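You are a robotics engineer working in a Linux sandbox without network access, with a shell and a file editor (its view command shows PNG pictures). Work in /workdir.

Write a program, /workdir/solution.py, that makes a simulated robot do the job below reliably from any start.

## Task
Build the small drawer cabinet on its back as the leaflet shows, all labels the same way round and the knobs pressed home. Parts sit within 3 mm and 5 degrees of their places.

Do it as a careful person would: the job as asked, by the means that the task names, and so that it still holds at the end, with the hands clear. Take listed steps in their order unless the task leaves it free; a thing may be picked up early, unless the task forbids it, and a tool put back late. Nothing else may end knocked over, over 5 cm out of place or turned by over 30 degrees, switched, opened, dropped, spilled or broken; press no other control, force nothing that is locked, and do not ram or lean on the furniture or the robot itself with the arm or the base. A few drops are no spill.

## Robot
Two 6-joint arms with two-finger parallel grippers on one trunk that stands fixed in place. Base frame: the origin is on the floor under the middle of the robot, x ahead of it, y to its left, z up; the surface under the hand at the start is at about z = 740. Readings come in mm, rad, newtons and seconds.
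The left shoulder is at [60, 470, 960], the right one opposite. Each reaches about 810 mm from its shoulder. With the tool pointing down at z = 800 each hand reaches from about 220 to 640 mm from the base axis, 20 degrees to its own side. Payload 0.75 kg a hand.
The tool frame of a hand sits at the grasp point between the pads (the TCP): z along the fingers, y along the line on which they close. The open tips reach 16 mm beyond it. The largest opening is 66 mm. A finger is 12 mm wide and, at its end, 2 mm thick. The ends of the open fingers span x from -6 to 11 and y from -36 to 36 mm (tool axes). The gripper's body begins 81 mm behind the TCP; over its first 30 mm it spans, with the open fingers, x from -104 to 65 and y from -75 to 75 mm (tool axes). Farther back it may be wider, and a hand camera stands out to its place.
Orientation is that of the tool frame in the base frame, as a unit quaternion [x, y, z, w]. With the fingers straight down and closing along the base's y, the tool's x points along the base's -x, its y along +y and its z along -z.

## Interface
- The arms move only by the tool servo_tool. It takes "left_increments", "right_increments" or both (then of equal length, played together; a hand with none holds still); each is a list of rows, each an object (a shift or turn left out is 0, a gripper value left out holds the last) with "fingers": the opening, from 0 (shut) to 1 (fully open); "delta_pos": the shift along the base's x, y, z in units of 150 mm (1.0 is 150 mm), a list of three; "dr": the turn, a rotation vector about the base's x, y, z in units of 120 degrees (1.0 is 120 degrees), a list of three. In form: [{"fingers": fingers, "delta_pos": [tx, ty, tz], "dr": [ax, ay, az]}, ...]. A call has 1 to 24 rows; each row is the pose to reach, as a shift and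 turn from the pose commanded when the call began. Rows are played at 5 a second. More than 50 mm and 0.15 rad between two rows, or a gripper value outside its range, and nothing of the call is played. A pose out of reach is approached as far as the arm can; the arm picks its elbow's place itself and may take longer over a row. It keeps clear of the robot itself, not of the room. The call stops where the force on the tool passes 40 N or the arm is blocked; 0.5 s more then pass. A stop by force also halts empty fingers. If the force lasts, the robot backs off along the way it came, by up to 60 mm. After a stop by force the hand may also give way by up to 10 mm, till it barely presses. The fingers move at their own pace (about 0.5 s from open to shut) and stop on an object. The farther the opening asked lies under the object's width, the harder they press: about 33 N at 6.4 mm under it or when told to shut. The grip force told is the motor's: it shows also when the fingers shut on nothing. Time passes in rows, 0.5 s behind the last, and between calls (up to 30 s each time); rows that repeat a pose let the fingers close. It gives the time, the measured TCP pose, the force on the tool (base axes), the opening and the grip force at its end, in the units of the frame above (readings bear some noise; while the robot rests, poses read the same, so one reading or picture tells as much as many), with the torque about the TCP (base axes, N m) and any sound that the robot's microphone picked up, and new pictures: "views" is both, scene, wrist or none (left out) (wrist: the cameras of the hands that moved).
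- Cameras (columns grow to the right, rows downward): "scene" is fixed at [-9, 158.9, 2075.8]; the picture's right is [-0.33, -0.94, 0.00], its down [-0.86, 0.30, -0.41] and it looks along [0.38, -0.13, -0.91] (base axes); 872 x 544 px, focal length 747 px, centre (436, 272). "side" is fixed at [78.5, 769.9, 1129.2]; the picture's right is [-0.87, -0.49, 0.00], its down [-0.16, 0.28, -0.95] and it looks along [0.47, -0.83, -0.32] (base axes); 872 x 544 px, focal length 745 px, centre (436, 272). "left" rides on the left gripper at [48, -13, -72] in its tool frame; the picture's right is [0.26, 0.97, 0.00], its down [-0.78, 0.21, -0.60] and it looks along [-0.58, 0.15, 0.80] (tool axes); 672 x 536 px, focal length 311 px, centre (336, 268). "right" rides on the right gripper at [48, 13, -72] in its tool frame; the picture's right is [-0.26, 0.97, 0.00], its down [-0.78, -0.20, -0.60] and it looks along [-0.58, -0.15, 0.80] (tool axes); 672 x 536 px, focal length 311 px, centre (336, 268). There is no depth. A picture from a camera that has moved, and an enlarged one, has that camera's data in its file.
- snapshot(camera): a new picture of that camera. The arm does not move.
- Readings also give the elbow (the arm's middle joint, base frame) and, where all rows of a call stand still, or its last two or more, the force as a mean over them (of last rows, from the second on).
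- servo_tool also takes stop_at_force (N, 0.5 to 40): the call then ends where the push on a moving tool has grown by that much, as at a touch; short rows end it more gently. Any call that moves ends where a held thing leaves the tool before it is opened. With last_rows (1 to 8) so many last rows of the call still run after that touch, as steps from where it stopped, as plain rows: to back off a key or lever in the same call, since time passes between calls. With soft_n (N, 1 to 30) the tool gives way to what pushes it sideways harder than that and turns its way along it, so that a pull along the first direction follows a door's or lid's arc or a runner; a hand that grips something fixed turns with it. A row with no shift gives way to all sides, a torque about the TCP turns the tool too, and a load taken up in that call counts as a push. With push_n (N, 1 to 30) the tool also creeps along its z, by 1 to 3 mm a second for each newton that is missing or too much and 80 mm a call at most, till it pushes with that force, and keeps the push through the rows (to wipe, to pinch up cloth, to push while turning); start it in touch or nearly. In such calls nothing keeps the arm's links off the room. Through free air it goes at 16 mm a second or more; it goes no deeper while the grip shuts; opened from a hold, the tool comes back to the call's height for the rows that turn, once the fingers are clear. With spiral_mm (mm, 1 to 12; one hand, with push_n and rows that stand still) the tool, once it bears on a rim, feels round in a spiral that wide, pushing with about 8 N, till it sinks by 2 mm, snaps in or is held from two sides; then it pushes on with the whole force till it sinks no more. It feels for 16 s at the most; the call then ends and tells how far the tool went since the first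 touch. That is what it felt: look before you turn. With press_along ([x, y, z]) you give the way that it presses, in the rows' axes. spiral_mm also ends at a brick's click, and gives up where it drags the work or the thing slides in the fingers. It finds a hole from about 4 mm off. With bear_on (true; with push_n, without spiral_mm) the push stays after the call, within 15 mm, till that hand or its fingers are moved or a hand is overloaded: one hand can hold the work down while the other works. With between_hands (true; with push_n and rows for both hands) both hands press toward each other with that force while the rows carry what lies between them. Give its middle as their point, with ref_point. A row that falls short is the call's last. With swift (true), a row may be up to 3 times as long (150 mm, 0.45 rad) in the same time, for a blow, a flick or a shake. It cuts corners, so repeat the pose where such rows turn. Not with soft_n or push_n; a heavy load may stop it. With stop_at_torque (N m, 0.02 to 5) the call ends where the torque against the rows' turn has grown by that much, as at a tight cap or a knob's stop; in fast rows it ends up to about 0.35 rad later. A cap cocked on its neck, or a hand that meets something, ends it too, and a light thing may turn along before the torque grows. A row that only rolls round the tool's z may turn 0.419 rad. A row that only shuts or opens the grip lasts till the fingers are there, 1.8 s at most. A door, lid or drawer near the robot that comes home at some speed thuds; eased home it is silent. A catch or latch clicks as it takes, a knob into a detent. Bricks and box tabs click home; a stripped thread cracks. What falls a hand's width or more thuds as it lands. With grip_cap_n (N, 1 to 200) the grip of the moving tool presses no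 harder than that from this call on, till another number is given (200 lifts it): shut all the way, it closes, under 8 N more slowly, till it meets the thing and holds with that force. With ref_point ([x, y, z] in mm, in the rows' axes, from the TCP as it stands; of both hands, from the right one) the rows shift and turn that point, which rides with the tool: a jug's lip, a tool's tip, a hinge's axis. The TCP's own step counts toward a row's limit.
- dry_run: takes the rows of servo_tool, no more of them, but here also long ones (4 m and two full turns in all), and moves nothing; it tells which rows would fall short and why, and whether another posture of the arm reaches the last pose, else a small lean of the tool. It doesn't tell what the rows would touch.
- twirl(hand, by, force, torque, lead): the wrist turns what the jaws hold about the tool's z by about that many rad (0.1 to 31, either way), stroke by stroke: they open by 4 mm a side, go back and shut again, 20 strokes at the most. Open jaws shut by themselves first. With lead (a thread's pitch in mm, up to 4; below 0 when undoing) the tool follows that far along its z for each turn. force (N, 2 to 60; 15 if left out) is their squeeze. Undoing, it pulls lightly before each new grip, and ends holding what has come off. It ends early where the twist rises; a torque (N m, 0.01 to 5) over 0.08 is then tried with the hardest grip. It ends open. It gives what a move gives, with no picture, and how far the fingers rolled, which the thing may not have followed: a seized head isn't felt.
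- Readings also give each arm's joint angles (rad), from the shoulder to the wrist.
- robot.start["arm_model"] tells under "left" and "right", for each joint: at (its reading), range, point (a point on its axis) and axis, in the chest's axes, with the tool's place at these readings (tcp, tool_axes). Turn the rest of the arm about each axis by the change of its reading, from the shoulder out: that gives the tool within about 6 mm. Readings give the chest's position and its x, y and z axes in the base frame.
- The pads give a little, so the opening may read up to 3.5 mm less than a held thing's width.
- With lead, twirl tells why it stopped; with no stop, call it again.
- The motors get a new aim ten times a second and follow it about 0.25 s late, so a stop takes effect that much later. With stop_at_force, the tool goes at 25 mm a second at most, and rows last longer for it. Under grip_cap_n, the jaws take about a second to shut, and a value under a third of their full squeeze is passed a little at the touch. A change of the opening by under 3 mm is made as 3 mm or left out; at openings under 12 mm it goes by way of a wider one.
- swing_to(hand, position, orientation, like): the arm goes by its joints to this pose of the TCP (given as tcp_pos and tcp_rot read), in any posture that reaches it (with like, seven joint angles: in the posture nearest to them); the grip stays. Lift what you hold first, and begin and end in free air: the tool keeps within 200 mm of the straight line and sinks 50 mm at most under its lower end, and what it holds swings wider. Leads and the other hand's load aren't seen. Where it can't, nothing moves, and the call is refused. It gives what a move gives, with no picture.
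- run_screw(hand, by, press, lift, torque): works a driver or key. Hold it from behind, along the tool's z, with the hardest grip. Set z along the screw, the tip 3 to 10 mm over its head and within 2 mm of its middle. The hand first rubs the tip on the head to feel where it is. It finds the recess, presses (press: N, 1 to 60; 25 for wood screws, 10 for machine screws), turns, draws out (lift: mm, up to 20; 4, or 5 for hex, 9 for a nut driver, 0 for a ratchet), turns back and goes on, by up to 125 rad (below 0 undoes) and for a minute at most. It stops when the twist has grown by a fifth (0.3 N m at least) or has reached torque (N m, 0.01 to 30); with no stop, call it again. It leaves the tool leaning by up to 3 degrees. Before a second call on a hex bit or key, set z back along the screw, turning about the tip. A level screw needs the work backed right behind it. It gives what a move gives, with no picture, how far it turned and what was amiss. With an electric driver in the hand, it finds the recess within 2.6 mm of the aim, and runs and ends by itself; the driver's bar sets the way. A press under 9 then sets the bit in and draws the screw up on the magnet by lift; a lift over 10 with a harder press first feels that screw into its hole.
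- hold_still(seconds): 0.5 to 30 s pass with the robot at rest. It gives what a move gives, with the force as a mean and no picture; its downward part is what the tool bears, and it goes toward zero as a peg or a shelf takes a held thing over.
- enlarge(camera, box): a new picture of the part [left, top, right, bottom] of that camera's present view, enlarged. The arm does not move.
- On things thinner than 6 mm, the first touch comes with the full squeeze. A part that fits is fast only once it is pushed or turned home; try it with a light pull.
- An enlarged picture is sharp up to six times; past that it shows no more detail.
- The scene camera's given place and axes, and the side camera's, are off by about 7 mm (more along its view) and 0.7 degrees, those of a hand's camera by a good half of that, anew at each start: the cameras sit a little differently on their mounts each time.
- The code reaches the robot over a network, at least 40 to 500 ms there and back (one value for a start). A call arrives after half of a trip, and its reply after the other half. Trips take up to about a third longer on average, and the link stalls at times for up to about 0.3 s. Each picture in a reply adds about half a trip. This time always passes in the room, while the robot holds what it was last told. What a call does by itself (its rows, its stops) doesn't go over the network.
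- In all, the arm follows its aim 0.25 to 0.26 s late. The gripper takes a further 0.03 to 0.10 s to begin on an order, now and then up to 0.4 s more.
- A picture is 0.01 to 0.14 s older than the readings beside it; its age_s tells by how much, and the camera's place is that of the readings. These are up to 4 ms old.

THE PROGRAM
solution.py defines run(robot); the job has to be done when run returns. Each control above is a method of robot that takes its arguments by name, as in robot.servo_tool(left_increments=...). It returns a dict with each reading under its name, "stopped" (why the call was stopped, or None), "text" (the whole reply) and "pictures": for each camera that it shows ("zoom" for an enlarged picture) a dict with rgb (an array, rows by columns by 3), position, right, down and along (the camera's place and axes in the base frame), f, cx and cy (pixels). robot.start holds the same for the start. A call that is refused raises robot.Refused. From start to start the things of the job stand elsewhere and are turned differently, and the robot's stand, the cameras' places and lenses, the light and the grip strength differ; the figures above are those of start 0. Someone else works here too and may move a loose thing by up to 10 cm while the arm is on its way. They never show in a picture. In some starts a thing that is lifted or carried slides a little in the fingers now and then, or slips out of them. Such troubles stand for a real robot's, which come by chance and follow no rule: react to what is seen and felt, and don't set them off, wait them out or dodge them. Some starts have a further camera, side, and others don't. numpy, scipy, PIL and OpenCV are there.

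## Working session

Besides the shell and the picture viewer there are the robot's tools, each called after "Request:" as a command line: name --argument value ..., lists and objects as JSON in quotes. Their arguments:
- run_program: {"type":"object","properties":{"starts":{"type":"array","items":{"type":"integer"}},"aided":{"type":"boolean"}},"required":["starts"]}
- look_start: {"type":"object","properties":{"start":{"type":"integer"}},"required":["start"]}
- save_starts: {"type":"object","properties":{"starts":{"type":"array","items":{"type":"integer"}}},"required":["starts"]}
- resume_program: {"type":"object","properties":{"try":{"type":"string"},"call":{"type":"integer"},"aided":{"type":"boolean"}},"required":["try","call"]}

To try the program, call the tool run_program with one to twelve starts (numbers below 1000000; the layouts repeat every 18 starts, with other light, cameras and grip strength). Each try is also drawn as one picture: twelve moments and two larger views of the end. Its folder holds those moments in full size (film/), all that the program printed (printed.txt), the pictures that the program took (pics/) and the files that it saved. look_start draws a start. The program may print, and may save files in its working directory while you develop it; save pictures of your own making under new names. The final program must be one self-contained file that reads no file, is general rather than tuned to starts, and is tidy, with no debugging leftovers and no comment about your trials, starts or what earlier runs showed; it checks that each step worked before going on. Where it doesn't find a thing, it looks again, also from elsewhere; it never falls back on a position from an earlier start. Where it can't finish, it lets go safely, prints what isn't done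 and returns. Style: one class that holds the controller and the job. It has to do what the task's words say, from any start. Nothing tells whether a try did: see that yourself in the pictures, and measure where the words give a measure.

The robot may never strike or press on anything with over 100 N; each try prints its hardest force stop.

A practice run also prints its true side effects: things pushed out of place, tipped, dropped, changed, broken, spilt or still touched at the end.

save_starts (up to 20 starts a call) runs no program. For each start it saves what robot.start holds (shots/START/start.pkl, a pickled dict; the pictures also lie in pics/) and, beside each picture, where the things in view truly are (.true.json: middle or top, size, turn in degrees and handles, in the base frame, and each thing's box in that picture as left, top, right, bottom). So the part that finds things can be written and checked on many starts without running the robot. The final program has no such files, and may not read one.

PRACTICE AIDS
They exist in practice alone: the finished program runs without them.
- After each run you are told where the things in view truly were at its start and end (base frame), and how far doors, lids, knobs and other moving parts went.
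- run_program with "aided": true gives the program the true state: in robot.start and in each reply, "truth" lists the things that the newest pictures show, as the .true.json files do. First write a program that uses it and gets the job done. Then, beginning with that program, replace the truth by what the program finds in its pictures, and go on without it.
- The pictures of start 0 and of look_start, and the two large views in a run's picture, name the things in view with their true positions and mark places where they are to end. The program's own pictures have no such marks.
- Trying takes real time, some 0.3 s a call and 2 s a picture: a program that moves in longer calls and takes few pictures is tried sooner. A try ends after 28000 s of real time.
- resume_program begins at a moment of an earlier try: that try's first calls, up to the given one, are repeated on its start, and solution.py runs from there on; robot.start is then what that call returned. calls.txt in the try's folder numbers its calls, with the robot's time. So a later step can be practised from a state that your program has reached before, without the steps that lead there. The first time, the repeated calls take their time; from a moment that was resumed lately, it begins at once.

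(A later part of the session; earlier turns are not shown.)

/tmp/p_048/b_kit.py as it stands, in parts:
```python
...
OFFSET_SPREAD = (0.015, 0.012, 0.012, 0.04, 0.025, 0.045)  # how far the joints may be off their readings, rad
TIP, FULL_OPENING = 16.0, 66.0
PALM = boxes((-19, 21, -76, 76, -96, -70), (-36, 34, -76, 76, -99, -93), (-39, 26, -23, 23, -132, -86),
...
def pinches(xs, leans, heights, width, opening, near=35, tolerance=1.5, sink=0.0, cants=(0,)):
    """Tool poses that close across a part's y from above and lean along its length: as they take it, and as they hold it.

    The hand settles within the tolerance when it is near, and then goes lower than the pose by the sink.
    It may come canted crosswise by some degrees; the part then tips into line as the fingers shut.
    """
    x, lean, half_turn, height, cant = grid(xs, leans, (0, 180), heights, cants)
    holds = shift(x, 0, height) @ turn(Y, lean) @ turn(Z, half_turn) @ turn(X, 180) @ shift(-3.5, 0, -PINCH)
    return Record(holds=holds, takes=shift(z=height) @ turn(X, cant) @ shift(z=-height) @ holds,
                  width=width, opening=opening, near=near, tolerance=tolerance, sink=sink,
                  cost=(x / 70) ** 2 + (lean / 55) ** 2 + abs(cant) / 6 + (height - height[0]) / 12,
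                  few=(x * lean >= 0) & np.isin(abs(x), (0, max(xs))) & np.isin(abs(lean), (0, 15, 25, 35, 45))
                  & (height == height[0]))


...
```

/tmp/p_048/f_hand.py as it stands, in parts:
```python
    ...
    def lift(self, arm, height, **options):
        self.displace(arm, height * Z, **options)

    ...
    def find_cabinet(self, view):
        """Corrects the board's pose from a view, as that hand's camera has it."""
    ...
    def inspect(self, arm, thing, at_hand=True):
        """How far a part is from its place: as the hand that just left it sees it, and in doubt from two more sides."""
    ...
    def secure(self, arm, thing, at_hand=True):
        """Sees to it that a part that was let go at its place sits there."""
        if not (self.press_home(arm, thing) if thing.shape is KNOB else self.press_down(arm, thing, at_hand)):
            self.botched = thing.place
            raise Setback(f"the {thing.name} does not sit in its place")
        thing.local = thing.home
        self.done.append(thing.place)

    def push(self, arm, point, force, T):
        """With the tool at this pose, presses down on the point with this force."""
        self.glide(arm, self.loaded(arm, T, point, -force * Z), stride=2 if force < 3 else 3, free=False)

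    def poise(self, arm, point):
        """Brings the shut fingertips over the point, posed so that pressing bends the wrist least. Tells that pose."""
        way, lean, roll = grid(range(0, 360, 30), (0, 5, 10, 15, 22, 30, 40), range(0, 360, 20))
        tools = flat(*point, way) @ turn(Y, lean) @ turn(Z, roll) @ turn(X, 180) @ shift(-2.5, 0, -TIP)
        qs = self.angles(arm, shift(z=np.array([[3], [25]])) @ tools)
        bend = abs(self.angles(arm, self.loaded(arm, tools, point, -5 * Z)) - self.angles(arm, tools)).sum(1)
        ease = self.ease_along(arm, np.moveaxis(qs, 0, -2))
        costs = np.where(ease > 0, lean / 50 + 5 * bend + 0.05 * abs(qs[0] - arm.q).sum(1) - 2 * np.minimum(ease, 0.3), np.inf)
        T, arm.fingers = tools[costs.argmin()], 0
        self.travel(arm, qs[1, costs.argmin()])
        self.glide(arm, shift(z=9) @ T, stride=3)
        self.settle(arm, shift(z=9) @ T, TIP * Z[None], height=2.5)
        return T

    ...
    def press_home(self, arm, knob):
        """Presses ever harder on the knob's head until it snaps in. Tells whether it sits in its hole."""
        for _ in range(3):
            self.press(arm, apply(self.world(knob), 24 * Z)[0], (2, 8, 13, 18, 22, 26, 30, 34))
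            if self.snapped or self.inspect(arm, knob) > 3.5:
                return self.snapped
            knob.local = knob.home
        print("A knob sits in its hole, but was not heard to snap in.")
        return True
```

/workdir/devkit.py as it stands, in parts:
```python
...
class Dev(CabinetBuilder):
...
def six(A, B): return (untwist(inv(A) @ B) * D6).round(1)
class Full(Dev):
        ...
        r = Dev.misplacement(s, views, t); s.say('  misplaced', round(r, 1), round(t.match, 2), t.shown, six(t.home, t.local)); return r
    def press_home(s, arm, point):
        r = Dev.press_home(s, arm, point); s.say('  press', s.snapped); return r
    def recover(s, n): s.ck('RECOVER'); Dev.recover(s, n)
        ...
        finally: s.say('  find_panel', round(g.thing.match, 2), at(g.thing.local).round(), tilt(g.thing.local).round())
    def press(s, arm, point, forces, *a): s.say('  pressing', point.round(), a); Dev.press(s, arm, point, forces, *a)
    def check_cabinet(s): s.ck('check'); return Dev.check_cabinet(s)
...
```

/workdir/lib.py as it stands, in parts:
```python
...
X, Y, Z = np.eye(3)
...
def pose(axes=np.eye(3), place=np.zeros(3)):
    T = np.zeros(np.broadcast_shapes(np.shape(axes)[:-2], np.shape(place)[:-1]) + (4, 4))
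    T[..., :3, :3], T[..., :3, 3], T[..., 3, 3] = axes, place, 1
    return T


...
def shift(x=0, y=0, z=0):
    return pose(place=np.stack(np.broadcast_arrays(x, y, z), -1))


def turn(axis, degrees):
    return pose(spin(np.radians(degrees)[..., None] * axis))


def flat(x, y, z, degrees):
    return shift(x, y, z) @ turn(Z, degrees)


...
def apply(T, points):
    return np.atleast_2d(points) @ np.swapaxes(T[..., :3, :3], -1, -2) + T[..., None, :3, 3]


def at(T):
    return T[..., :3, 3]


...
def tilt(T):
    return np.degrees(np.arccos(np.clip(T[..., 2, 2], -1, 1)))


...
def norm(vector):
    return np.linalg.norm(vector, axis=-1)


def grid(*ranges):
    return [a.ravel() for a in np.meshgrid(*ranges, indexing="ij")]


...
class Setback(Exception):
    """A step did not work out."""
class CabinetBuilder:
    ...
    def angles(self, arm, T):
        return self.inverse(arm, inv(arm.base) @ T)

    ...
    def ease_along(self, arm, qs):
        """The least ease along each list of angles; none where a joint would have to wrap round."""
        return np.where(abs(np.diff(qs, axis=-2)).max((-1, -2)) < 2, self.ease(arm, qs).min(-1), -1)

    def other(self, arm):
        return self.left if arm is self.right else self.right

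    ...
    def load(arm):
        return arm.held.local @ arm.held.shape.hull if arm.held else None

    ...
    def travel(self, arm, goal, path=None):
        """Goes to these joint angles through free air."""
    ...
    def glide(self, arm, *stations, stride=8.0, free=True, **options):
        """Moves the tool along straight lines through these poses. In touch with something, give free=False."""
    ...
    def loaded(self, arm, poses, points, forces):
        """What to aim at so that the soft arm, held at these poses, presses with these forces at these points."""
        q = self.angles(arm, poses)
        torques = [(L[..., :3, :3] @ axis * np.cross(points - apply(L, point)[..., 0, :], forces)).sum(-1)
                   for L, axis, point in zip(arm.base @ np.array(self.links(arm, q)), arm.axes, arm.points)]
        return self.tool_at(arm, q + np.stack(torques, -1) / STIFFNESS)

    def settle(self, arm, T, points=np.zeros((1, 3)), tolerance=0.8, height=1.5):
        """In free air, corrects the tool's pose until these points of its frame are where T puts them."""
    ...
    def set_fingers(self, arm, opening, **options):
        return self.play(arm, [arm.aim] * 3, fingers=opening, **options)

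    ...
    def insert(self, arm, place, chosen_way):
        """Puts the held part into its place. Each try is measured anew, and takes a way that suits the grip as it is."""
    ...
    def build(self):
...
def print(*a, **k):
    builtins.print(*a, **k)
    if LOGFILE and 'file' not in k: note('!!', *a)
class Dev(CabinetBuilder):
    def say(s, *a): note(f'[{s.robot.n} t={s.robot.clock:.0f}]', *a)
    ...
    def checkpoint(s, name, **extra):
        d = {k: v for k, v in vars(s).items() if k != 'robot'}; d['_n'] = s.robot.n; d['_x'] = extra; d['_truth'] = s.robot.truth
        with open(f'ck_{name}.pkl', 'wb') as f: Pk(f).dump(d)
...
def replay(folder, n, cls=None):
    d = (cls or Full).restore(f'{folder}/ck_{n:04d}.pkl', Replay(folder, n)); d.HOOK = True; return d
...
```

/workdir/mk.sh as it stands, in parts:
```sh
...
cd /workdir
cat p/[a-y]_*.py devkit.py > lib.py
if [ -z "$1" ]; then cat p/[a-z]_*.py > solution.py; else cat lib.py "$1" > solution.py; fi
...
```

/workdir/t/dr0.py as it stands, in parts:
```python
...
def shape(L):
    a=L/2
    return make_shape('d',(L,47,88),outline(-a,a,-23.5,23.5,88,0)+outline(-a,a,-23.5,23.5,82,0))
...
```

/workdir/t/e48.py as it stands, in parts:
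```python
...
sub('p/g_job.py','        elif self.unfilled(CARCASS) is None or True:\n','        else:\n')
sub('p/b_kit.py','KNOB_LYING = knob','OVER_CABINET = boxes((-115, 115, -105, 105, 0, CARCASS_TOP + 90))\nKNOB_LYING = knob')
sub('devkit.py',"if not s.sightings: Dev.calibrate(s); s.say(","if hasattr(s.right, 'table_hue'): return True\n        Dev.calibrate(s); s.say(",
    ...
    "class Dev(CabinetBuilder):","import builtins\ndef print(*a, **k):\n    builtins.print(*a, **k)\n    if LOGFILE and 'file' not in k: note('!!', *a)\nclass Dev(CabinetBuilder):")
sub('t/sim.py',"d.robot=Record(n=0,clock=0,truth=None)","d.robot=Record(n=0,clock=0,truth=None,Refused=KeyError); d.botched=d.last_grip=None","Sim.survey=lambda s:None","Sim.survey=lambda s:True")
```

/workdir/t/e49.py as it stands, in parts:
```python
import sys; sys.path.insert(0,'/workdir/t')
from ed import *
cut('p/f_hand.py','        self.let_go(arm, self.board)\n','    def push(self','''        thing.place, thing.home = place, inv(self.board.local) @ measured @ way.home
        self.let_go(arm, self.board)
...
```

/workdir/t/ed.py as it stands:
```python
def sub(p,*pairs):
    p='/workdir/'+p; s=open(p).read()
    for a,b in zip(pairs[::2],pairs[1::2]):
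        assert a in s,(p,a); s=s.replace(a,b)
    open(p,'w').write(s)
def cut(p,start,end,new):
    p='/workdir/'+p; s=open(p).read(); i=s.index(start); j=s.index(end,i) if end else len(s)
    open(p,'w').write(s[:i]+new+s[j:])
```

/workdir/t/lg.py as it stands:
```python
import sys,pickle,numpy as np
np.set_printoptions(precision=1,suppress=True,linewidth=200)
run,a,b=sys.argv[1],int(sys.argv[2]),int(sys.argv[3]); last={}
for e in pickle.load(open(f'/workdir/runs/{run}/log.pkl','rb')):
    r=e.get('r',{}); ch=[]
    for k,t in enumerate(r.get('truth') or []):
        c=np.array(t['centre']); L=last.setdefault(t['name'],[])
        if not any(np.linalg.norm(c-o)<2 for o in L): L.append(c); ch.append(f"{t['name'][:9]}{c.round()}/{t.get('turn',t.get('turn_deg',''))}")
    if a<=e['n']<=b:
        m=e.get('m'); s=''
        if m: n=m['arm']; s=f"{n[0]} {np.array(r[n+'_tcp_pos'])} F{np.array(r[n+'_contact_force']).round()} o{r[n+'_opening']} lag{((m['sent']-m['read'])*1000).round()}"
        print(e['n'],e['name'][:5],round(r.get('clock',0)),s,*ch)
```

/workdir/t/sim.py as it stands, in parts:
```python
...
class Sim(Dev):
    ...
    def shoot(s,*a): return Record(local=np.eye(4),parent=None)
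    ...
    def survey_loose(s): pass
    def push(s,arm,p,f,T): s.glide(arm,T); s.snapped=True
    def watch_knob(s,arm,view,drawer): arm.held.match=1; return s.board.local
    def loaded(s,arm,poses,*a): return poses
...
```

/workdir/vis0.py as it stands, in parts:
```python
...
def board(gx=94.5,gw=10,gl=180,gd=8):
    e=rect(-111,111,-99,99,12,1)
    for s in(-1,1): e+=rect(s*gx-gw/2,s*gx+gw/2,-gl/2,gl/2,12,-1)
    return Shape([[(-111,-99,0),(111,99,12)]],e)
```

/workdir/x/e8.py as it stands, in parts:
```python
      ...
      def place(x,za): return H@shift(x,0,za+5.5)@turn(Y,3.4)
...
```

```bash
cd /workdir && cat > t/pr.py <<'EOF'
import sys,pickle,glob,re,numpy as np
np.set_printoptions(precision=1,suppress=True,linewidth=200)
for run in sorted(glob.glob('/workdir/runs/'+sys.argv[1])):
    log={e['n']:e for e in pickle.load(open(run+'/log.pkl','rb')) if 'r' in e}
    print('==',run)
    for line in open(run+'/log.txt'):
        m=re.match(r'\[(\d+) .*pressing (\[.*?\])',line)
        if m:
            n=int(m[1]); out=[]; p0=None
            for k in range(n+2,n+16):
                e=log.get(k)
                if not e or e['name']!='servo_tool': break
                r=e['r']; a=e.get('m',{}).get('arm','right'); p=np.array(r[a+'_tcp_pos']); F=np.array(r[a+'_contact_force'])
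                if p0 is None: p0=p
                out.append(f"{(p-p0).round().astype(int)}F{F.round().astype(int)}".replace('  ',' ').replace('  ',' ').replace('[ ','[')+('SNAP' if 'snap' in (r.get('heard') or '') else '')+('STOP' if r['stopped'] else ''))
                if 'SNAP' in out[-1] or 'STOP' in out[-1]: break
            q=r[a+'_tcp_rot']
            from scipy.spatial.transform import Rotation as R
            print(n,a[0],m[2],'z',R.from_quat(q).as_matrix()[:,2].round(2).tolist(),*out[-5:])
EOF
python t/pr.py '048*'; python t/lg.py 048_start29 582 594
```

```text
== /workdir/runs/048_start18
549 r [299.  33. 859.] z [0.05, -0.03, -1.0] [0 0 0]F[0 1 2] [1 -1 -8]F[2 5 12] [1 -1 -8]F[0 2 16] [2 -1 -8]F[0 3 20] [2 -1 -9]F[4 9 28]SNAP
591 r [361.  68. 859.] z [0.15, 0.18, -0.97] [-2 -4 -8]F[3 6 25] [-2 -4 -8]F[0 2 28] [-2 -5 -8]F[3 6 35] [-3 -6 -8]F[2 4 36] [-3 -7 -8]F[-1 -1 0]SNAPSTOP
638 r [344. -24. 859.] z [0.04, -0.03, -1.0] [0 0 0]F[0 0 2] [1 2 -1]F[-6 -9 -1] [1 1 -8]F[-2 -3 11] [1 1 -8]F[2 5 17] [0 0 -9]F[2 3 20]SNAP
676 r [414.  57. 858.] z [0.21, 0.28, -0.94] [0 -7 -7]F[3 4 27] [-1 -8 -7]F[-5 -7 28] [0 -8 7]F[2 3 -3] [2 -8 37]F[2 1 -4] [2 -8 78]F[-8 -11 -3]
688 r [414.  57. 858.] z [0.21, 0.26, -0.94] [-1 0 -7]F[1 1 16] [-2 -1 -7]F[-2 -3 19] [-3 -3 -8]F[-6 -8 24] [-4 -6 -9]F[-9 -13 26] [-5 -6 1]F[1 2 -4]SNAP
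727 r [396. -36. 860.] z [0.04, -0.04, -1.0] [0 0 0]F[-2 -3 2] [1 0 -8]F[4 6 10] [1 -1 -9]F[-5 -6 11] [1 -1 -9]F[-6 -7 17]SNAP
== /workdir/runs/048_start23
193 l [254. 113. 843.] z [0.06, 0.03, -1.0] [1 -3 -26]F[1 -1 13] [1 -3 -26]F[1 -4 20] [1 -2 -16]F[-1 0 -5] [1 -2 13]F[-1 -1 -4] [2 -1 52]F[1 1 -5]
525 r [249.  17. 859.] z [-0.02, -0.03, -1.0] [0 0 0]F[0 1 2] [0 -2 -7]F[-1 0 9] [0 -2 -8]F[-2 -6 15] [0 -2 -8]F[1 2 22] [0 -2 -8]F[-3 -8 23]SNAP
562 r [301.  66. 859.] z [0.02, 0.05, -1.0] [0 0 0]F[-6 -13 -2] [-1 2 -15]F[1 1 2] [-2 1 -23]F[6 14 2] [-2 1 -23]F[0 -2 14] [-2 0 -24]F[-3 -6 16]SNAP
603 r [305. -29. 859.] z [-0.02, -0.03, -1.0] [0 0 0]F[1 0 3] [0 0 -1]F[-5 -8 0] [0 0 -8]F[2 3 11] [0 -1 -9]F[0 0 16]SNAP
650 r [355.  68. 860.] z [0.1, 0.2, -0.98] [0 0 0]F[1 1 3] [-1 1 -1]F[-3 -4 1] [1 1 -9]F[4 6 11] [0 -1 -10]F[2 4 13]SNAP
760 r [358. -26. 859.] z [-0.03, -0.02, -1.0] [0 0 0]F[0 1 3] [-1 0 -18]F[-3 -4 2] [-1 1 -24]F[2 3 10] [-1 1 -24]F[0 0 14] [-1 0 -25]F[-3 -4 18]SNAP
== /workdir/runs/048_start25
576 r [311.  39. 859.] z [-0.02, -0.01, -1.0] [2 -2 -19]F[2 4 2] [1 0 -10]F[2 5 -1] [0 -1 -18]F[4 7 2] [-1 -1 -24]F[-1 0 13] [-1 -2 -25]F[2 3 18]SNAP
637 r [374.  74. 859.] z [-0.01, -0.0, -1.0] [0 0 0]F[3 1 3] [-1 0 -8]F[2 3 10] [0 2 11]F[-1 -2 -3] [-2 3 42]F[-6 -12 -2] [-36 -369 -51]F[5 2 -3]
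674 r [357. -18. 859.] z [-0.26, -0.43, -0.86] [0 1 -10]F[3 5 12] [-1 1 1]F[1 2 -3] [0 2 28]F[2 2 -4] [41 -189 -30]F[6 6 -3] [-7 -353 -58]F[6 3 -4]
711 r [427.  65. 859.] z [0.17, 0.31, -0.93] [0 0 0]F[-8 -11 -1] [0 -1 -18]F[2 4 -2] [1 -2 -23]F[-6 -10 5] [0 -3 -25]F[-3 -2 11]SNAP
749 r [410. -27. 858.] z [-0.02, -0.0, -1.0] [0 0 0]F[-8 -10 -1] [1 -2 -16]F[-1 -2 1] [0 -2 -23]F[4 6 12]SNAP
== /workdir/runs/048_start27
535 r [302.  32. 860.] z [0.03, -0.04, -1.0] [-1 0 -14]F[7 15 0] [0 0 -15]F[-2 -4 0] [2 0 -22]F[-3 -6 8] [2 0 -22]F[-2 -8 13] [2 -1 -23]F[1 4 21]SNAP
595 r [362.  70. 860.] z [0.15, 0.19, -0.97] [0 0 0]F[1 3 2] [2 -1 -9]F[-5 -9 6] [1 -2 -11]F[7 10 15]SNAP
634 r [346. -23. 860.] z [0.02, -0.04, -1.0] [0 0 0]F[2 1 2] [-2 -2 -3]F[6 9 -1] [-2 -1 -3]F[0 -2 1] [-2 -2 -11]F[-2 -4 6] [-2 -2 -12]F[1 5 16]SNAP
670 r [415.  60. 859.] z [0.2, 0.28, -0.94] [1 2 2]F[7 9 -2] [0 3 3]F[8 12 -2] [0 2 3]F[8 12 0] [-1 2 -5]F[-3 -2 8] [-1 0 -6]F[4 8 16]SNAP
711 r [401. -32. 858.] z [0.02, -0.05, -1.0] [0 0 0]F[0 1 2] [-1 -1 -7]F[1 0 10] [-1 -2 -8]F[-1 -2 16]SNAP
== /workdir/runs/048_start29
541 r [350.  30. 859.] z [0.04, 0.11, -0.99] [-1 -1 -2]F[7 10 -2] [-1 0 -1]F[-7 -11 0] [-1 1 -8]F[3 4 11] [-3 0 -9]F[2 4 15] [-3 0 -10]F[2 2 18]SNAP
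582 r [413.  66. 859.] z [0.2, 0.35, -0.92] [-2 1 -23]F[-1 -2 12] [-2 1 -23]F[-4 -5 17] [-2 1 -23]F[9 14 27] [-3 0 -24]F[5 8 29] [-4 0 -23]F[-4 -6 -1]STOP
595 r [413.  66. 859.] z [0.19, 0.33, -0.92] [-1 -1 -28]F[-4 -4 18] [-1 -1 -28]F[4 7 27] [-2 -2 -28]F[4 7 29] [-2 -3 -28]F[2 4 31] [-4 -3 -28]F[-2 -4 0]STOP
611 r [413.  66. 859.] z [0.2, 0.33, -0.92] [2 -1 -19]F[6 9 21] [2 -1 -19]F[9 13 26] [1 -2 -19]F[1 3 25] [1 -2 -19]F[8 13 34] [2 -3 -19]F[-3 -6 1]STOP
661 r [393. -27. 860.] z [-0.23, -0.4, -0.89] [1 -2 -3]F[5 7 -1] [2 -2 -10]F[1 2 9] [3 -1 3]F[5 8 -1] [3 -1 34]F[0 1 -5] [-6 -284 -65]F[7 5 -3]
724 r [466.  54. 858.] z [0.26, 0.43, -0.87] [-2 0 -7]F[1 1 7] [-4 0 -9]F[0 3 14] [-6 -1 -11]F[6 8 21] [-8 -2 -12]F[-5 -4 24] [-9 -2 0]F[6 7 -3]SNAP
763 r [446. -39. 859.] z [0.08, 0.08, -0.99] [0 0 0]F[-9 -12 -2] [0 0 -18]F[2 2 3] [0 1 -25]F[3 4 12] [-2 1 -26]F[-1 -1 14] [-2 0 -27]F[0 -2 16]SNAP
== /workdir/runs/048_start34
125 r [361. -76. 844.] z [0.2, 0.43, -0.88] [3 2 3]F[-2 4 1] [2 4 -3]F[-6 9 0] [2 4 -6]F[-3 7 1] [-3 12 32]F[6 -10 -2] [-139 17 96]F[0 1 4]
508 r [249.  17. 856.] z [0.03, -0.01, -1.0] [0 0 0]F[2 3 2] [0 2 3]F[0 1 -4] [-1 3 -1]F[2 4 13] [-1 2 -2]F[-1 -1 15] [-1 2 -3]F[1 3 24]SNAP
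546 r [301.  65. 859.] z [0.07, 0.05, -1.0] [0 0 0]F[1 2 2] [2 0 1]F[-6 -12 -2] [2 0 -6]F[1 2 10] [1 -1 -7]F[-4 -7 12]SNAP
585 r [302. -30. 860.] z [0.03, -0.02, -1.0] [0 0 0]F[-2 -3 3] [0 1 -7]F[3 5 11] [0 0 -7]F[-1 0 14] [0 0 -8]F[0 1 19] [0 0 -8]F[1 5 26]SNAP
625 r [356.  66. 859.] z [0.14, 0.18, -0.97] [0 -2 -9]F[3 5 28] [0 -3 -9]F[3 5 31] [0 -3 -9]F[-2 -4 32] [0 -4 -9]F[0 0 35] [-2 -3 -10]F[1 2 0]SNAPSTOP
667 r [358. -29. 859.] z [0.02, -0.02, -1.0] [0 0 0]F[0 0 3] [-1 1 -7]F[0 1 12] [-1 0 -8]F[-3 -6 14]SNAP
582 servo 1363 r [403.9  53.6 898.9] F[ 7. 11. -2.] o31.7 lag[ -0. -43.   2.   8.  -0.  -5.]
583 servo 1368 l [ 307.6  396.2 1010.7] F[ 5. -1.  2.] o65.9 lag[ -1. -14.  -2.   1.   2.  -8.]
584 servo 1369 r [414.3  67.3 902.5] F[ -6. -10.  -0.] o0.0 lag[ -4.  -6. -22.   3.   7.   0.]
585 servo 1372 r [415.2  68.1 887.4] F[-0.  1.  2.] o0.0 lag[  1. -12.   4.  -4.  -9.   3.]
586 servo 1374 r [414.1  69.1 880.8] F[-0.  1.  7.] o0.0 lag[ -1.  -5.  13.  -4. -11.   1.]
587 servo 1376 r [412.2  68.2 879.5] F[-1. -2. 12.] o0.0 lag[-5. 13. 15. -0.  6. -4.]
588 servo 1378 r [412.   68.  879.3] F[-4. -5. 17.] o0.0 lag[-6. 22. 28.  0. 10. -8.]
589 servo 1380 r [411.9  67.9 879.2] F[ 9. 14. 27.] o0.0 lag[-5. 36. 32. -6. 24. -3.]
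590 servo 1381 r [411.4  67.7 878.9] F[ 5.  8. 29.] o0.0 lag[ -8.  45.  41.  -1.  28. -10.] wooden kn[419.  65. 847.]/
591 servo 1383 
592 servo 1385 r [412.5  71.1 905.7] F[ 1.  2. -4.] o0.0 lag[  0. -33.  11.  -5.  -8.   6.]
593 servo 1387 r [415.1  74.6 955.7] F[ 2.  3. -1.] o0.0 lag[ -2. -37.  34.  -1. -21.  -0.]
594 servo 1389 r [ 417.4   77.4 1001.7] F[ -7. -11.  -3.] o65.9 lag[ -1. -40.  87.  -2. -47.   1.]
```

```bash
cd /workdir && cat > t/mkck.py <<'EOF'
"""mkck.py run from_ck method nth: replays from a checkpoint and saves one at the nth call of this method."""
import sys; sys.path.insert(0,'/workdir')
import lib
from lib import *
run,n,meth=sys.argv[1],int(sys.argv[2]),sys.argv[3]; nth=int(sys.argv[4]) if len(sys.argv)>4 else 1
d=replay('/workdir/runs/'+run,n); c=[0]; orig=getattr(Full,meth)
def hook(s,*a,**k):
    c[0]+=1
    if c[0]==nth:
        os.chdir('/workdir/runs/'+run); del s.HOOK; s.checkpoint(f'{s.robot.n:04d}x',args=a); print('saved',s.robot.n); sys.exit()
    return orig(s,*a,**k)
setattr(Full,meth,hook)
d.build()
EOF
ls runs/048_start18/ck* runs/048_start34/ck* | tail -40 | tr '\n' ' '; python t/mkck.py 048_start29 550 press_home | tail -2; grep -n "CK\|pressing" runs/048_start18/log.txt | tail -12;  grep -n "CK\|pressing" runs/048_start34/log.txt | tail -12
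```

```text
runs/048_start18/ck_0148.pkl runs/048_start18/ck_0178.pkl runs/048_start18/ck_0234.pkl runs/048_start18/ck_0265.pkl runs/048_start18/ck_0296.pkl runs/048_start18/ck_0332.pkl runs/048_start18/ck_0368.pkl runs/048_start18/ck_0401.pkl runs/048_start18/ck_0423.pkl runs/048_start18/ck_0452.pkl runs/048_start18/ck_0483.pkl runs/048_start18/ck_0495.pkl runs/048_start18/ck_0518.pkl runs/048_start18/ck_0557.pkl runs/048_start18/ck_0607.pkl runs/048_start18/ck_0646.pkl runs/048_start18/ck_0698.pkl runs/048_start18/ck_0734.pkl runs/048_start34/ck_0050.pkl runs/048_start34/ck_0071.pkl runs/048_start34/ck_0088.pkl runs/048_start34/ck_0130.pkl runs/048_start34/ck_0143.pkl runs/048_start34/ck_0149.pkl runs/048_start34/ck_0176.pkl runs/048_start34/ck_0210.pkl runs/048_start34/ck_0240.pkl runs/048_start34/ck_0276.pkl runs/048_start34/ck_0313.pkl runs/048_start34/ck_0349.pkl runs/048_start34/ck_0385.pkl runs/048_start34/ck_0409.pkl runs/048_start34/ck_0432.pkl runs/048_start34/ck_0455.pkl runs/048_start34/ck_0479.pkl runs/048_start34/ck_0516.pkl runs/048_start34/ck_0553.pkl runs/048_start34/ck_0593.pkl runs/048_start34/ck_0637.pkl runs/048_start34/ck_0673.pkl [580 t=1359]   lead_in True [-0.   0.8  1.3 -0.2 -0.1 -0.1]
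saved 582
118:[549 t=1343]   pressing [299.  33. 859.] ()
120:[557 t=1358] CK 13 done
126:[591 t=1430]   pressing [361.  68. 859.] ()
128:!! In pressing, the right arm was stopped: stopped in row 4 (right hand): the force on the tool passed its limit at 42 N (the readings are from after the stop); the commanded pose is now the measured one.
130:[607 t=1456] CK 14 done
136:[638 t=1520]   pressing [344. -24. 859.] ()
138:[646 t=1534] CK 15 done
144:[676 t=1595]   pressing [414.  57. 858.] ()
146:[688 t=1618]   pressing [414.  57. 858.] ()
148:[698 t=1639] CK 16 done
154:[727 t=1701]   pressing [396. -36. 860.] ()
156:[734 t=1715] CK check
104:[479 t=1182] CK 12 done
110:[508 t=1245]   pressing [249.  17. 856.] ()
112:[516 t=1262] CK 13 done
118:[546 t=1326]   pressing [301.  65. 859.] ()
120:[553 t=1340] CK 14 done
126:[585 t=1409]   pressing [302. -30. 860.] ()
128:[593 t=1424] CK 15 done
134:[625 t=1496]   pressing [356.  66. 859.] ()
136:!! In pressing, the right arm was stopped: stopped in row 4 (right hand): the force on the tool passed its limit at 44 N (the readings are from after the stop); the commanded pose is now the measured one.
138:[637 t=1518] CK 16 done
144:[667 t=1581]   pressing [358. -29. 859.] ()
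146:[673 t=1594] CK check
```

```bash
cd /workdir && python t/mkck.py 048_start18 557 press_home | tail -1; python t/mkck.py 048_start34 593 press_home | tail -1
python - <<'EOF'
import sys; sys.path.insert(0,'/workdir/t')
from ed import *
cut('p/f_hand.py','    def push(self','    def poise(self','''    def push(self, arm, point, force, T):
        """With the tool at this pose, presses down on the point. A hard push also sways, so that nothing binds."""
        sway = 3 * np.array([0 * X, X, Y, -X, -Y, X, 0 * X] if force > 15 else [0 * X])
        self.glide(arm, *self.loaded(arm, T, point, sway - force * Z), stride=2 if force < 3 else 4, free=False)

''')
sub('p/f_hand.py','''turn(X, 180) @ shift(-2.5, 0, -TIP)
''','''turn(X, 180)
        lowest = np.clip(-tools[:, 2, :2] / 0.1, -1, 1) * TIP_HALF + (3.5, 0)
        tools = tools @ shift(*-lowest.T, -TIP)
''','''"""Brings the shut fingertips over the point, posed''','''"""Brings the lowest spot of the shut fingertips over the point, posed''',
'(2, 8, 13, 18, 22, 26, 30, 34)','(2, 8, 13, 17, 21, 25, 29, 33)')
sub('p/b_kit.py','TIP, FULL_OPENING = 16.0, 66.0','TIP, TIP_HALF, FULL_OPENING = 16.0, np.array([4.5, 3.0]), 66.0')
EOF
cat > x/e20.py <<'EOF'
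def experiment(d):
    arm, knob = d._x['args']
    d.say('ok', d.press_home(arm, knob))
EOF
./mk.sh x/e20.py runs/048_start29/ck_0582x.pkl; ls runs/048*/ck_*x.pkl
```

```text
saved 591
saved 625
resume at call 582
runs/048_start18/ck_0591x.pkl
runs/048_start29/ck_0582x.pkl
runs/048_start34/ck_0625x.pkl
```

Request:
resume_program --try "048_start29" --call 582 --aided true

```text
start 29: the program ran to its end; ended at 1434 s after 33 calls; force stops 0; side effects: none; picture: runs/049_start29/film.png
truly, at the start (base frame, mm): grooved back board middle [509.0, 6.0, 746.0], turned -84.0 degrees; housed side panel middle [514.0, 347.0, 796.0], turned 1.0 degrees; housed side panel middle [517.0, 203.0, 796.0], turned 1.0 degrees; slotted panel middle [516.0, 239.0, 792.0], turned 1.0 degrees; short upright middle [514.0, 311.0, 792.0], turned 1.0 degrees; plain panel middle [513.0, 383.0, 792.0], turned 1.0 degrees; plain panel middle [515.0, 275.0, 792.0], turned 1.0 degrees; plain panel middle [517.0, 168.0, 792.0], turned 1.0 degrees; red drawer box middle [593.0, -309.0, 796.0], turned -6.0 degrees; yellow drawer box middle [481.0, -212.0, 796.0], turned 174.0 degrees; green drawer box middle [472.0, -296.0, 796.0], turned -6.0 degrees; blue drawer box middle [602.0, -224.0, 796.0], turned -6.0 degrees; wide drawer box middle [524.0, -387.0, 796.0], turned -6.0 degrees; wooden knob middle [391.0, -187.0, 758.0], turned 84.0 degrees; wooden knob middle [386.0, -237.0, 758.0], turned 84.0 degrees; wooden knob middle [380.0, -287.0, 758.0], turned 84.0 degrees
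truly, at the end (base frame, mm): grooved back board middle [416.0, 23.0, 746.0], turned -103.0 degrees; housed side panel middle [395.0, -71.0, 792.0], turned -13.0 degrees; housed side panel middle [437.0, 116.0, 792.0], turned 167.0 degrees; slotted panel middle [443.0, 17.0, 796.0], turned -103.0 degrees; short upright middle [443.0, 16.0, 796.0], turned -13.0 degrees; plain panel middle [337.0, 41.0, 796.0], turned 77.0 degrees; plain panel middle [390.0, 28.0, 796.0], turned -103.0 degrees; plain panel middle [495.0, 5.0, 796.0], turned -103.0 degrees; red drawer box middle [479.0, 57.0, 796.0], turned -103.0 degrees; yellow drawer box middle [458.0, -36.0, 796.0], turned -103.0 degrees; green drawer box middle [427.0, 68.0, 796.0], turned -103.0 degrees; blue drawer box middle [405.0, -24.0, 796.0], turned -103.0 degrees; wide drawer box middle [363.0, 34.0, 796.0], turned -103.0 degrees; wooden knob middle [363.0, 34.0, 846.0], turned -56.0 degrees; wooden knob middle [427.0, 68.0, 847.0], turned -141.0 degrees; wooden knob middle [379.0, -288.0, 758.0], turned 84.0 degrees
Traceback (most recent call last):
  File "solution.py", line 1731, in press
    T = shift(z=-way_down) @ self.poise(arm, point)
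                             ~~~~~~~~~~^^^^^^^^^^^^
  File "solution.py", line 1726, in poise
    self.settle(arm, shift(z=9) @ T, TIP * Z[None], height=2.5)
    ~~~~~~~~~~~^^^^^^^^^^^^^^^^^^^^^^^^^^^^^^^^^^^^^^^^^^^^^^^^
  File "solution.py", line 796, in settle
    raise Setback(f"something is in the {arm.name} hand's way")
<run_path>.Setback: something is in the right hand's way
done 13 of 17; calls 615 cpu 3
```

```bash
cd /workdir && cat runs/049_start29/log.txt | cut -c1-200; python t/lg.py 049_start29 582 616
```

```text
[582 t=1363]   pressing [413.  66. 859.] ()
[596 t=1401]   misplaced 2.5 1.0 110 [ 0.5  1.1  2.2 -0.  -0.2  0. ]
[596 t=1401]   pressing [413.  66. 859.] ()
[605 t=1418]   misplaced inf 0.34 108 [-0.7  1.4  3.4  0.   0.4 -0. ]
[611 t=1425]   misplaced 2.2 0.95 418 [ 0.3  1.8  1.2 -0.1 -0.   0. ]
[611 t=1425]   pressing [413.  66. 859.] ()
[615 t=1434] FAILED
!! done 13 of 17; calls 615 cpu 3
583 servo 1368 l [ 307.4  396.  1010.7] F[ 6. -2.  1.] o65.9 lag[ -2. -13.  -2.   1.   2.  -9.] grooved b[411.  21. 746.]/ housed si[391. -73. 792.]/ housed si[430. 115. 792.]/ slotted p[437.  15. 796.]/ short upr[437.  15. 796.]/ plain pan[331.  37. 796.]/ plain pan[384.  26. 796.]/ plain pan[490.   5. 796.]/ red drawe[473.  57. 796.]/ yellow dr[454. -37. 796.]/ green dra[420.  66. 796.]/ blue draw[401. -26. 796.]/ wide draw[357.  31. 796.]/ wooden kn[357.  31. 846.]/ wooden kn[420.  66. 847.]/ wooden kn[ 379. -288.  758.]/
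584 servo 1369 r [416.1  72.3 904.7] F[ -8. -12.  -1.] o0.0 lag[ -5.   1. -38.   6.  19.  -1.]
585 servo 1372 r [417.2  73.7 889.1] F[2. 3. 2.] o0.0 lag[ -1.  -6. -10.  -2.   4.   1.]
586 servo 1374 r [417.4  73.6 881.6] F[-1. -2.  6.] o0.0 lag[ 0. -5.  7.  1. -5. -2.]
587 servo 1376 r [415.4  72.7 880.4] F[ 4.  5. 12.] o0.0 lag[-2.  9. 16. -2.  3.  1.]
588 servo 1377 r [415.2  72.7 880.2] F[ 8. 11. 20.] o0.0 lag[-2. 27. 12. -3. 24. -0.]
589 servo 1382  wooden kn[420.  64. 847.]/
590 servo 1386  wooden kn[417.  65. 847.]/
591 servo 1390  green dra[422.  66. 796.]/ wooden kn[423.  66. 847.]/
592 servo 1394 r [409.8  64.4 861.1] F[-4. -7.  7.] o0.0 lag[-4.  5. -0.  7.  6. -3.] grooved b[416.  23. 746.]/ housed si[395. -71. 792.]/ housed si[437. 116. 792.]/ slotted p[442.  17. 796.]/ short upr[443.  17. 796.]/ plain pan[337.  41. 796.]/ plain pan[390.  28. 796.]/ plain pan[495.   5. 796.]/ red drawe[479.  57. 796.]/ yellow dr[458. -36. 796.]/ green dra[427.  68. 796.]/ blue draw[405. -24. 796.]/ wide draw[363.  34. 796.]/ wooden kn[363.  34. 846.]/ wooden kn[427.  68. 848.]/
593 servo 1397 r [409.5  66.  875.3] F[ 3.  4. -4.] o0.0 lag[ -0. -46.  -1.  -3.  -7.  -4.]
594 servo 1399 r [408.5  67.1 909.1] F[-2. -3. -3.] o0.0 lag[ -2. -38.  -1.   4.  -9.  -0.]
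595 servo 1401 r [408.7  67.6 947.2] F[-6. -9. -2.] o65.9 lag[ -1. -10. -14.   2.   5.  -6.]
596 snaps 0 
597 servo 1402 r [416.9  72.8 904.3] F[10. 15.  0.] o0.0 lag[ -6. -46.   6.   8. -11.  -6.]
598 servo 1406 r [416.4  72.8 887.8] F[1. 2. 3.] o0.0 lag[-5. -8. -5.  6. -2. -2.]
599 servo 1408 r [414.7  73.3 878.2] F[ -8. -10.   3.] o0.0 lag[-7. -3. -6. -2.  2.  0.]
600 servo 1410 r [413.5  72.8 877. ] F[-5. -8. 10.] o0.0 lag[-9.  7. 10. -3.  6.  0.]
601 servo 1411 r [405.8  70.5 861.2] F[-1.  1. 10.] o0.0 lag[-18.   5.   2.  -2.  10.  -7.]
602 servo 1414 r [407.4  71.3 876.3] F[ 8. 13. -1.] o0.0 lag[  1. -42.  -5.   3.  -1.  -2.]
603 servo 1416 r [407.7  72.3 909.5] F[ 0. -1. -4.] o0.0 lag[ -5. -44.  -1.   5.  -6.  -4.]
604 servo 1418 r [407.   72.2 948.2] F[ -8. -13.  -3.] o65.9 lag[ -5. -10. -12.   1.  -0.   2.]
605 snaps 0 
606 servo 1419 r [389.5  30.5 965.8] F[ 9. 12.  1.] o65.9 lag[ -5. -42.   3.  -0.  -8.   2.]
607 snaps 0 
608 enlar 0 
609 servo 1425 r [462.9 -32.5 903.6] F[0. 1. 2.] o65.9 lag[ -3. -11.   1.   7.   6.   5.]
610 snaps 0 
611 enlar 0 
612 servo 1430 r [412.   68.4 904.1] F[-1. -1.  2.] o0.0 lag[ -4.  -2. -10.   4.   1.  -7.]
613 servo 1432 r [414.1  67.3 884.9] F[2. 4. 3.] o0.0 lag[-7. -7. -7.  3. -5. -5.]
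614 servo 1433 r [417.1  69.8 890.7] F[-4. -6. -2.] o0.0 lag[ -5. -24.  -6.  -1.  -3.  -2.]
615 servo 1434 r [414.6  66.5 883.1] F[-3. -5. -1.] o0.0 lag[ -3. -29.  -8.   0.  -3.   1.]
```

```bash
cd /workdir && python - <<'EOF'
import sys; sys.path.insert(0,'/workdir/t')
from ed import *
cut('p/f_hand.py','    def push(self',None,'''    def poise(self, spot, attempt):
        """Brings shut fingertips over this spot of the cabinet, as flat on as an arm can; a later attempt may take the other.

        Tells the arm, and the tool's pose on the spot.
        """
        point, options = apply(self.board.local, spot)[0], []
        way, lean, roll = grid(range(0, 360, 30), (0, 3, 6, 10, 15, 22, 30), range(0, 360, 20))
        tools = flat(*point, way) @ turn(Y, lean) @ turn(Z, roll) @ turn(X, 180)
        lowest = np.clip(-tools[:, 2, :2] / 0.2, -1, 1) * TIP_HALF + (3, 0)
        tools = tools @ shift(*-lowest.T, -TIP)
        for arm in self.arms:
            qs = self.angles(arm, shift(z=np.array([[0], [35]])) @ tools)
            bend = abs(self.angles(arm, self.loaded(arm, tools, point, -5 * Z)) - qs[0]).sum(1)
            ease = self.ease_along(arm, np.moveaxis(qs, 0, -2))
            costs = lean / 12 + 5 * bend + 0.05 * abs(qs[0] - arm.q).sum(1) - 2 * np.minimum(ease, 0.3)
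            if ease.max() > 0:
                k = np.where(ease > 0, costs, np.inf).argmin()
                options.append((costs[k], arm, tools[k]))
        if not options:
            raise Setback("no hand reaches there to press")
        _, arm, T = sorted(options, key=lambda option: option[0])[attempt // 2 % len(options)]
        arm.fingers = FULL_OPENING
        self.travel(arm, self.angles(arm, shift(z=35) @ T))
        self.find_cabinet(self.shoot(arm))
        T = pose(place=apply(self.board.local, spot)[0] - point) @ T
        self.set_fingers(arm, 0)
        self.glide(arm, shift(z=9) @ T, stride=3)
        self.settle(arm, shift(z=9) @ T, TIP * Z[None], height=2.5)
        return arm, T

    def press(self, spot, forces, attempt, way_down=0.0):
        """Presses on a spot of the cabinet ever harder, until something snaps in or the fingers slip. Tells the arm."""
        arm, T = self.poise(spot, attempt)
        T, point = shift(z=-way_down) @ T, apply(self.board.local, spot - way_down * Z)[0]
        try:
            for force in forces:
                self.glide(arm, self.loaded(arm, T, point, -force * Z), stride=2 if force < 3 else 3, free=False)
                miss = at(arm.tool.local) - at(T)
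                if self.snapped or norm(miss * (1, 1, miss[2] < 0)) > 7:
                    break
        except Setback as setback:
            print(f"In pressing, {setback}.")
        self.glide(arm, shift(z=12) @ arm.tool.local, stride=5, free=False)
        self.lift(arm, 30)
        return arm

    def press_down(self, arm, thing, at_hand):
        """Presses on the higher end of a part that stands proud of its place. Tells whether it sits there."""
        miss, self.snapped = self.inspect(arm, thing, at_hand), False
        ends = np.outer((-0.3, 0, 0.3), X) * thing.shape.size[0] + (0, 0, thing.shape.size[2])
        for attempt in range(2):
            rises = (apply(thing.local, ends) - apply(thing.home, ends))[:, 2]
            if not 2.8 < miss < 30 or rises.max() < 1.5:
                break
            arm = self.press(apply(thing.local, ends[rises.argmax()])[0], (1, 5, 10), attempt, rises.max())
            thing.local = thing.home
            miss = self.inspect(arm, thing)
        return miss < 3.5

    def press_home(self, knob):
        """Presses on the knob's head until it snaps in. Tells whether it did."""
        for attempt in range(0 if self.snapped else 4):
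            arm = self.press(apply(knob.home, 24 * Z)[0], (2, 8, 13, 17, 21, 25, 29, 33), attempt)
            if self.snapped or self.inspect(arm, knob) > 5:
                break
            knob.local = knob.home
        return self.snapped
''')
sub('p/f_hand.py','self.press_home(arm, thing) if','self.press_home(thing) if')
sub('devkit.py',"""    def press_home(s, arm, point):
        r = Dev.press_home(s, arm, point)""","""    def press_home(s, knob):
        r = Dev.press_home(s, knob)""","def press(s, arm, point, forces, *a): s.say('  pressing', point.round(), a); Dev.press(s, arm, point, forces, *a)",
"""def poise(s, spot, k):
        b = s.board.local; arm, T = Dev.poise(s, spot, k); s.say('  pressing', at(T).round(), arm.name, 'lean', (180 - tilt(T)).round(), 'board', six(b, s.board.local)); return arm, T""")
sub('t/sim.py',"    def push(s,arm,p,f,T): s.glide(arm,T); s.snapped=True\n","""    def press(s,spot,f,k,*a):
        arm,T=s.poise(spot,k); s.glide(arm,T); s.snapped=True; s.lift(arm,42); print(f'P{arm.name[0]}{180-tilt(T):.0f}',end=' '); return arm
""")
sub('x/e20.py','d.press_home(arm, knob)','d.press_home(knob)')
sub('t/pr.py','range(n+2,n+16)','range(n,n+12)')
EOF
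./mk.sh x/e20.py runs/048_start29/ck_0582x.pkl
```

```text
resume at call 582
```

Request:
resume_program --try "048_start29" --call 582 --aided true

```text
start 29: the program ran to its end; ended at 1388 s after 11 calls; force stops 0; side effects: none; picture: runs/050_start29/film.png
truly, at the start (base frame, mm): grooved back board middle [509.0, 6.0, 746.0], turned -84.0 degrees; housed side panel middle [514.0, 347.0, 796.0], turned 1.0 degrees; housed side panel middle [517.0, 203.0, 796.0], turned 1.0 degrees; slotted panel middle [516.0, 239.0, 792.0], turned 1.0 degrees; short upright middle [514.0, 311.0, 792.0], turned 1.0 degrees; plain panel middle [513.0, 383.0, 792.0], turned 1.0 degrees; plain panel middle [515.0, 275.0, 792.0], turned 1.0 degrees; plain panel middle [517.0, 168.0, 792.0], turned 1.0 degrees; red drawer box middle [593.0, -309.0, 796.0], turned -6.0 degrees; yellow drawer box middle [481.0, -212.0, 796.0], turned 174.0 degrees; green drawer box middle [472.0, -296.0, 796.0], turned -6.0 degrees; blue drawer box middle [602.0, -224.0, 796.0], turned -6.0 degrees; wide drawer box middle [524.0, -387.0, 796.0], turned -6.0 degrees; wooden knob middle [391.0, -187.0, 758.0], turned 84.0 degrees; wooden knob middle [386.0, -237.0, 758.0], turned 84.0 degrees; wooden knob middle [380.0, -287.0, 758.0], turned 84.0 degrees
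truly, at the end (base frame, mm): grooved back board middle [411.0, 21.0, 746.0], turned -102.0 degrees; housed side panel middle [392.0, -73.0, 792.0], turned -12.0 degrees; housed side panel middle [430.0, 114.0, 792.0], turned 168.0 degrees; slotted panel middle [437.0, 15.0, 796.0], turned -102.0 degrees; short upright middle [437.0, 15.0, 796.0], turned -11.0 degrees; plain panel middle [332.0, 37.0, 796.0], turned 78.0 degrees; plain panel middle [384.0, 26.0, 796.0], turned -102.0 degrees; plain panel middle [490.0, 5.0, 796.0], turned -102.0 degrees; red drawer box middle [473.0, 56.0, 796.0], turned -102.0 degrees; yellow drawer box middle [454.0, -37.0, 796.0], turned -102.0 degrees; green drawer box middle [421.0, 66.0, 796.0], turned -101.0 degrees; blue drawer box middle [401.0, -26.0, 796.0], turned -102.0 degrees; wide drawer box middle [357.0, 31.0, 796.0], turned -102.0 degrees; wooden knob middle [357.0, 31.0, 846.0], turned -55.0 degrees; wooden knob middle [421.0, 66.0, 846.0], turned 167.0 degrees; wooden knob middle [379.0, -288.0, 758.0], turned 84.0 degrees
done 13 of 17; calls 593 cpu 1
```

```bash
cd /workdir && cat runs/050_start29/log.txt | cut -c1-200; python t/lg.py 050_start29 585 616 | cut -c1-200; grep -n "" runs/048_start23/log.txt | sed -n '1,24p' | cut -c1-200; grep -n "" runs/048_start23/log.txt | tail -46 | head -33| cut -c1-200
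```

```text
[588 t=1377]   pressing [415.  68. 875.] left lean 0.0 board [ 0.3 -0.   0.3  0.   0.1  0. ]
[593 t=1388]   press True
[593 t=1388] ok True
!! done 13 of 17; calls 593 cpu 1
585 snaps 0 
586 servo 1373 l [418.3  61.5 907.8] F[-2.  2.  2.] o0.0 lag[ 1. -5. -3.  2. -3. -0.]
587 servo 1376 l [421.   61.7 881.6] F[ 1. -1.  2.] o0.0 lag[  1. -11.  10.   2. -11.   1.]
588 servo 1377 l [420.1  62.5 880.8] F[ 7. -8. -2.] o0.0 lag[  3. -40.   4.   4.  -6.   1.]
589 servo 1380 l [419.8  62.3 873.9] F[ 2. -3. 12.] o0.0 lag[ 3. -1.  4.  2. -4. -2.]
590 servo 1382 l [419.8  62.4 873.6] F[ 0. -1. 16.] o0.0 lag[ 1. 13.  8. -2. -0. -1.]
591 servo 1383 l [419.7  62.9 872.8] F[ 3. -4. 21.] o0.0 lag[-1. 21. 15. -2. -3. -2.]
592 servo 1386 l [418.1  62.6 883. ] F[ 0. -0. -5.] o0.0 lag[  0. -40. -13.   5.   1.  -1.]
593 servo 1388 l [417.1  63.  911.2] F[ 2. -2. -4.] o0.0 lag[  3. -38. -15.   5.   2.   1.]
1:[52 t=151] calibrated 16 [True, True] [424. -13. 740.] 91.0
2:[52 t=151] CK cal
3:[73 t=192]   knob? [ 376. -173.  744.] 0 views [ 376. -173.  744.] tilt 73.0 0.0
4:[83 t=237]   knob? [ 299. -112.  744.] 3 views [ 299. -112.  744.] tilt 73.0 0.87
5:[92 t=250]   knob? [ 560. -371.  756.] 3 views [ 540. -356.  756.] tilt 73.0 0.63
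6:[92 t=250] loose: blu(500,-209,1.0) red(501,-294,1.0) gre(344,-293,1.0) yel(378,-210,1.0) wid(440,-380,1.0) kno(287,-396,1.0) kno(286,-345,1.0) kno(286,-295,1.0) kno(299,-112,0.3)
7:[92 t=250] CK board
8:[92 t=250] take knob right merit 3.1 lean 0 [ 299. -112.  744.] for -
9:[95 t=276]   refit knob True 0.88 [-0.   0.5 -0.1 -0.   0.   0. ]
10:[100 t=286]   taken: open 16.4 moved [ 0.2 -0.1  0.   0.1  0.  -0.1]
11:[101 t=288] set down [ 440. -495.  744.] [0.48 0.83 0.29]
12:[107 t=306] board False [424. -13. 740.] -89.0 site [310.  22. 740.] -90.0
13:[107 t=306] CK board
14:[107 t=306] take board left merit 1.7 lean 8 [424. -13. 740.] for -
15:[110 t=314]   refit board True 1.0 [ 0.1  0.3  0.4 -0.  -0.1 -0.1]
16:[115 t=323]   taken: open 10.8 moved [-0.7  0.1  0.7 -0.  -0.2 -0.2]
17:[124 t=346] board False [312.  23. 740.] -88.0 site [310.  22. 740.] -90.0
18:[124 t=346] CK board
19:[124 t=346] board True [312.  23. 740.] -88.0 site [310.  22. 740.] -90.0
20:[124 t=346] CK 0 done
21:[124 t=346] take side left merit 1.4 lean 15 [443. 343. 747.] for [96.  0.  4.]
22:[126 t=351]   refit side True 0.86 [-0.1 -0.3 -0.5 -0.   0.1  0. ]
23:[129 t=358]   taken: open 8.4 moved [ 0.9  0.2 -0.7 -0.1 -0.1  0.2]
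24:[141 t=384]   watch: board [ 0.7  0.   0.  -0.  -0.   0. ] held [ 0.  -0.8  1.5 -0.1 -0.3 -0.2] 0.83 652
137:[618 t=1518]   taken: open 16.4 moved [ 0.5  1.4  0.1 -7.   0.1  2.1]
138:[630 t=1541]   watch: board [-0.6 -0.3  0.2  0.1 -0.  -0. ] held [ 0.6  1.   1.7  2.6 -2.2  0. ] 0.32 211
139:[640 t=1556]   watch: board [ 0.1  0.2  0.1 -0.1 -0.  -0. ] held [-1.6 -1.2  2.3 -2.8  4.  -0. ] 0.79 195
140:[648 t=1578]   lead_in True [-0.3 -1.8  1.9 -0.6 -0.   0.1]
141:[650 t=1582]   pressing [355.  68. 860.] ()
142:[657 t=1597]   press True
143:[657 t=1597] CK 16 done
144:!! Setback: no knob can be taken up.
145:[657 t=1597] CK RECOVER
146:[687 t=1650]   knob? [ 381. -167.  744.] 3 views [ 381. -167.  758.] tilt 120.0 0.78
147:[687 t=1650] loose: kno(381,-167,-0.5)
148:[687 t=1650] CK 16 done
149:[687 t=1650] take knob right merit 2.5 lean 0 [ 381. -167.  758.] for -
150:[690 t=1664]   refit knob True 0.81 [ 1.   0.6 -1.8  2.2  0.   1.3]
151:[693 t=1670]   taken: open 18.0 moved [ 1.7  0.6 -1.8  2.3 -0.1  1.8]
152:[694 t=1672] set down [ 429. -301.  770.] [ 0.    0.87 -0.5 ]
153:[699 t=1684] CK 16 done
154:[699 t=1684] take knob right merit 1.1 lean 46 [ 429. -302.  756.] for [47. 54. 94.]
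155:[702 t=1691]   refit knob False 0.16 [0. 0. 0. 0. 0. 0.]
156:[702 t=1691]   taken: open 66.0 moved [0. 0. 0. 0. 0. 0.]
157:!! Setback: the knob is not where it was.
158:[702 t=1691] CK RECOVER
159:[732 t=1743]   knob? [ 424. -315.  756.] 3 views [ 423. -316.  756.] tilt 73.0 0.69
160:[732 t=1743] loose: kno(423,-316,0.3)
161:[732 t=1743] CK 16 done
162:[732 t=1743] take knob right merit 1.1 lean 46 [ 423. -316.  756.] for [47. 54. 94.]
163:[734 t=1748]   refit knob True 0.71 [-1.   0.7 -3.1  3.1 -0.  -0.9]
164:[738 t=1756]   taken: open 16.7 moved [-0.7 -0.4 -3.5  3.2 -0.1 -1.2]
165:[750 t=1780]   watch: board [ 0.1  0.5 -0.4  0.  -0.   0.1] held [-1.   1.4  3.5  1.6  1.3  0. ] 0.7 211
166:[758 t=1804]   lead_in True [ 0.4 -0.3  1.6  0.1 -0.2  0.1]
167:[760 t=1807]   pressing [358. -26. 859.] ()
168:[768 t=1827]   press True
169:[768 t=1827] CK check
```

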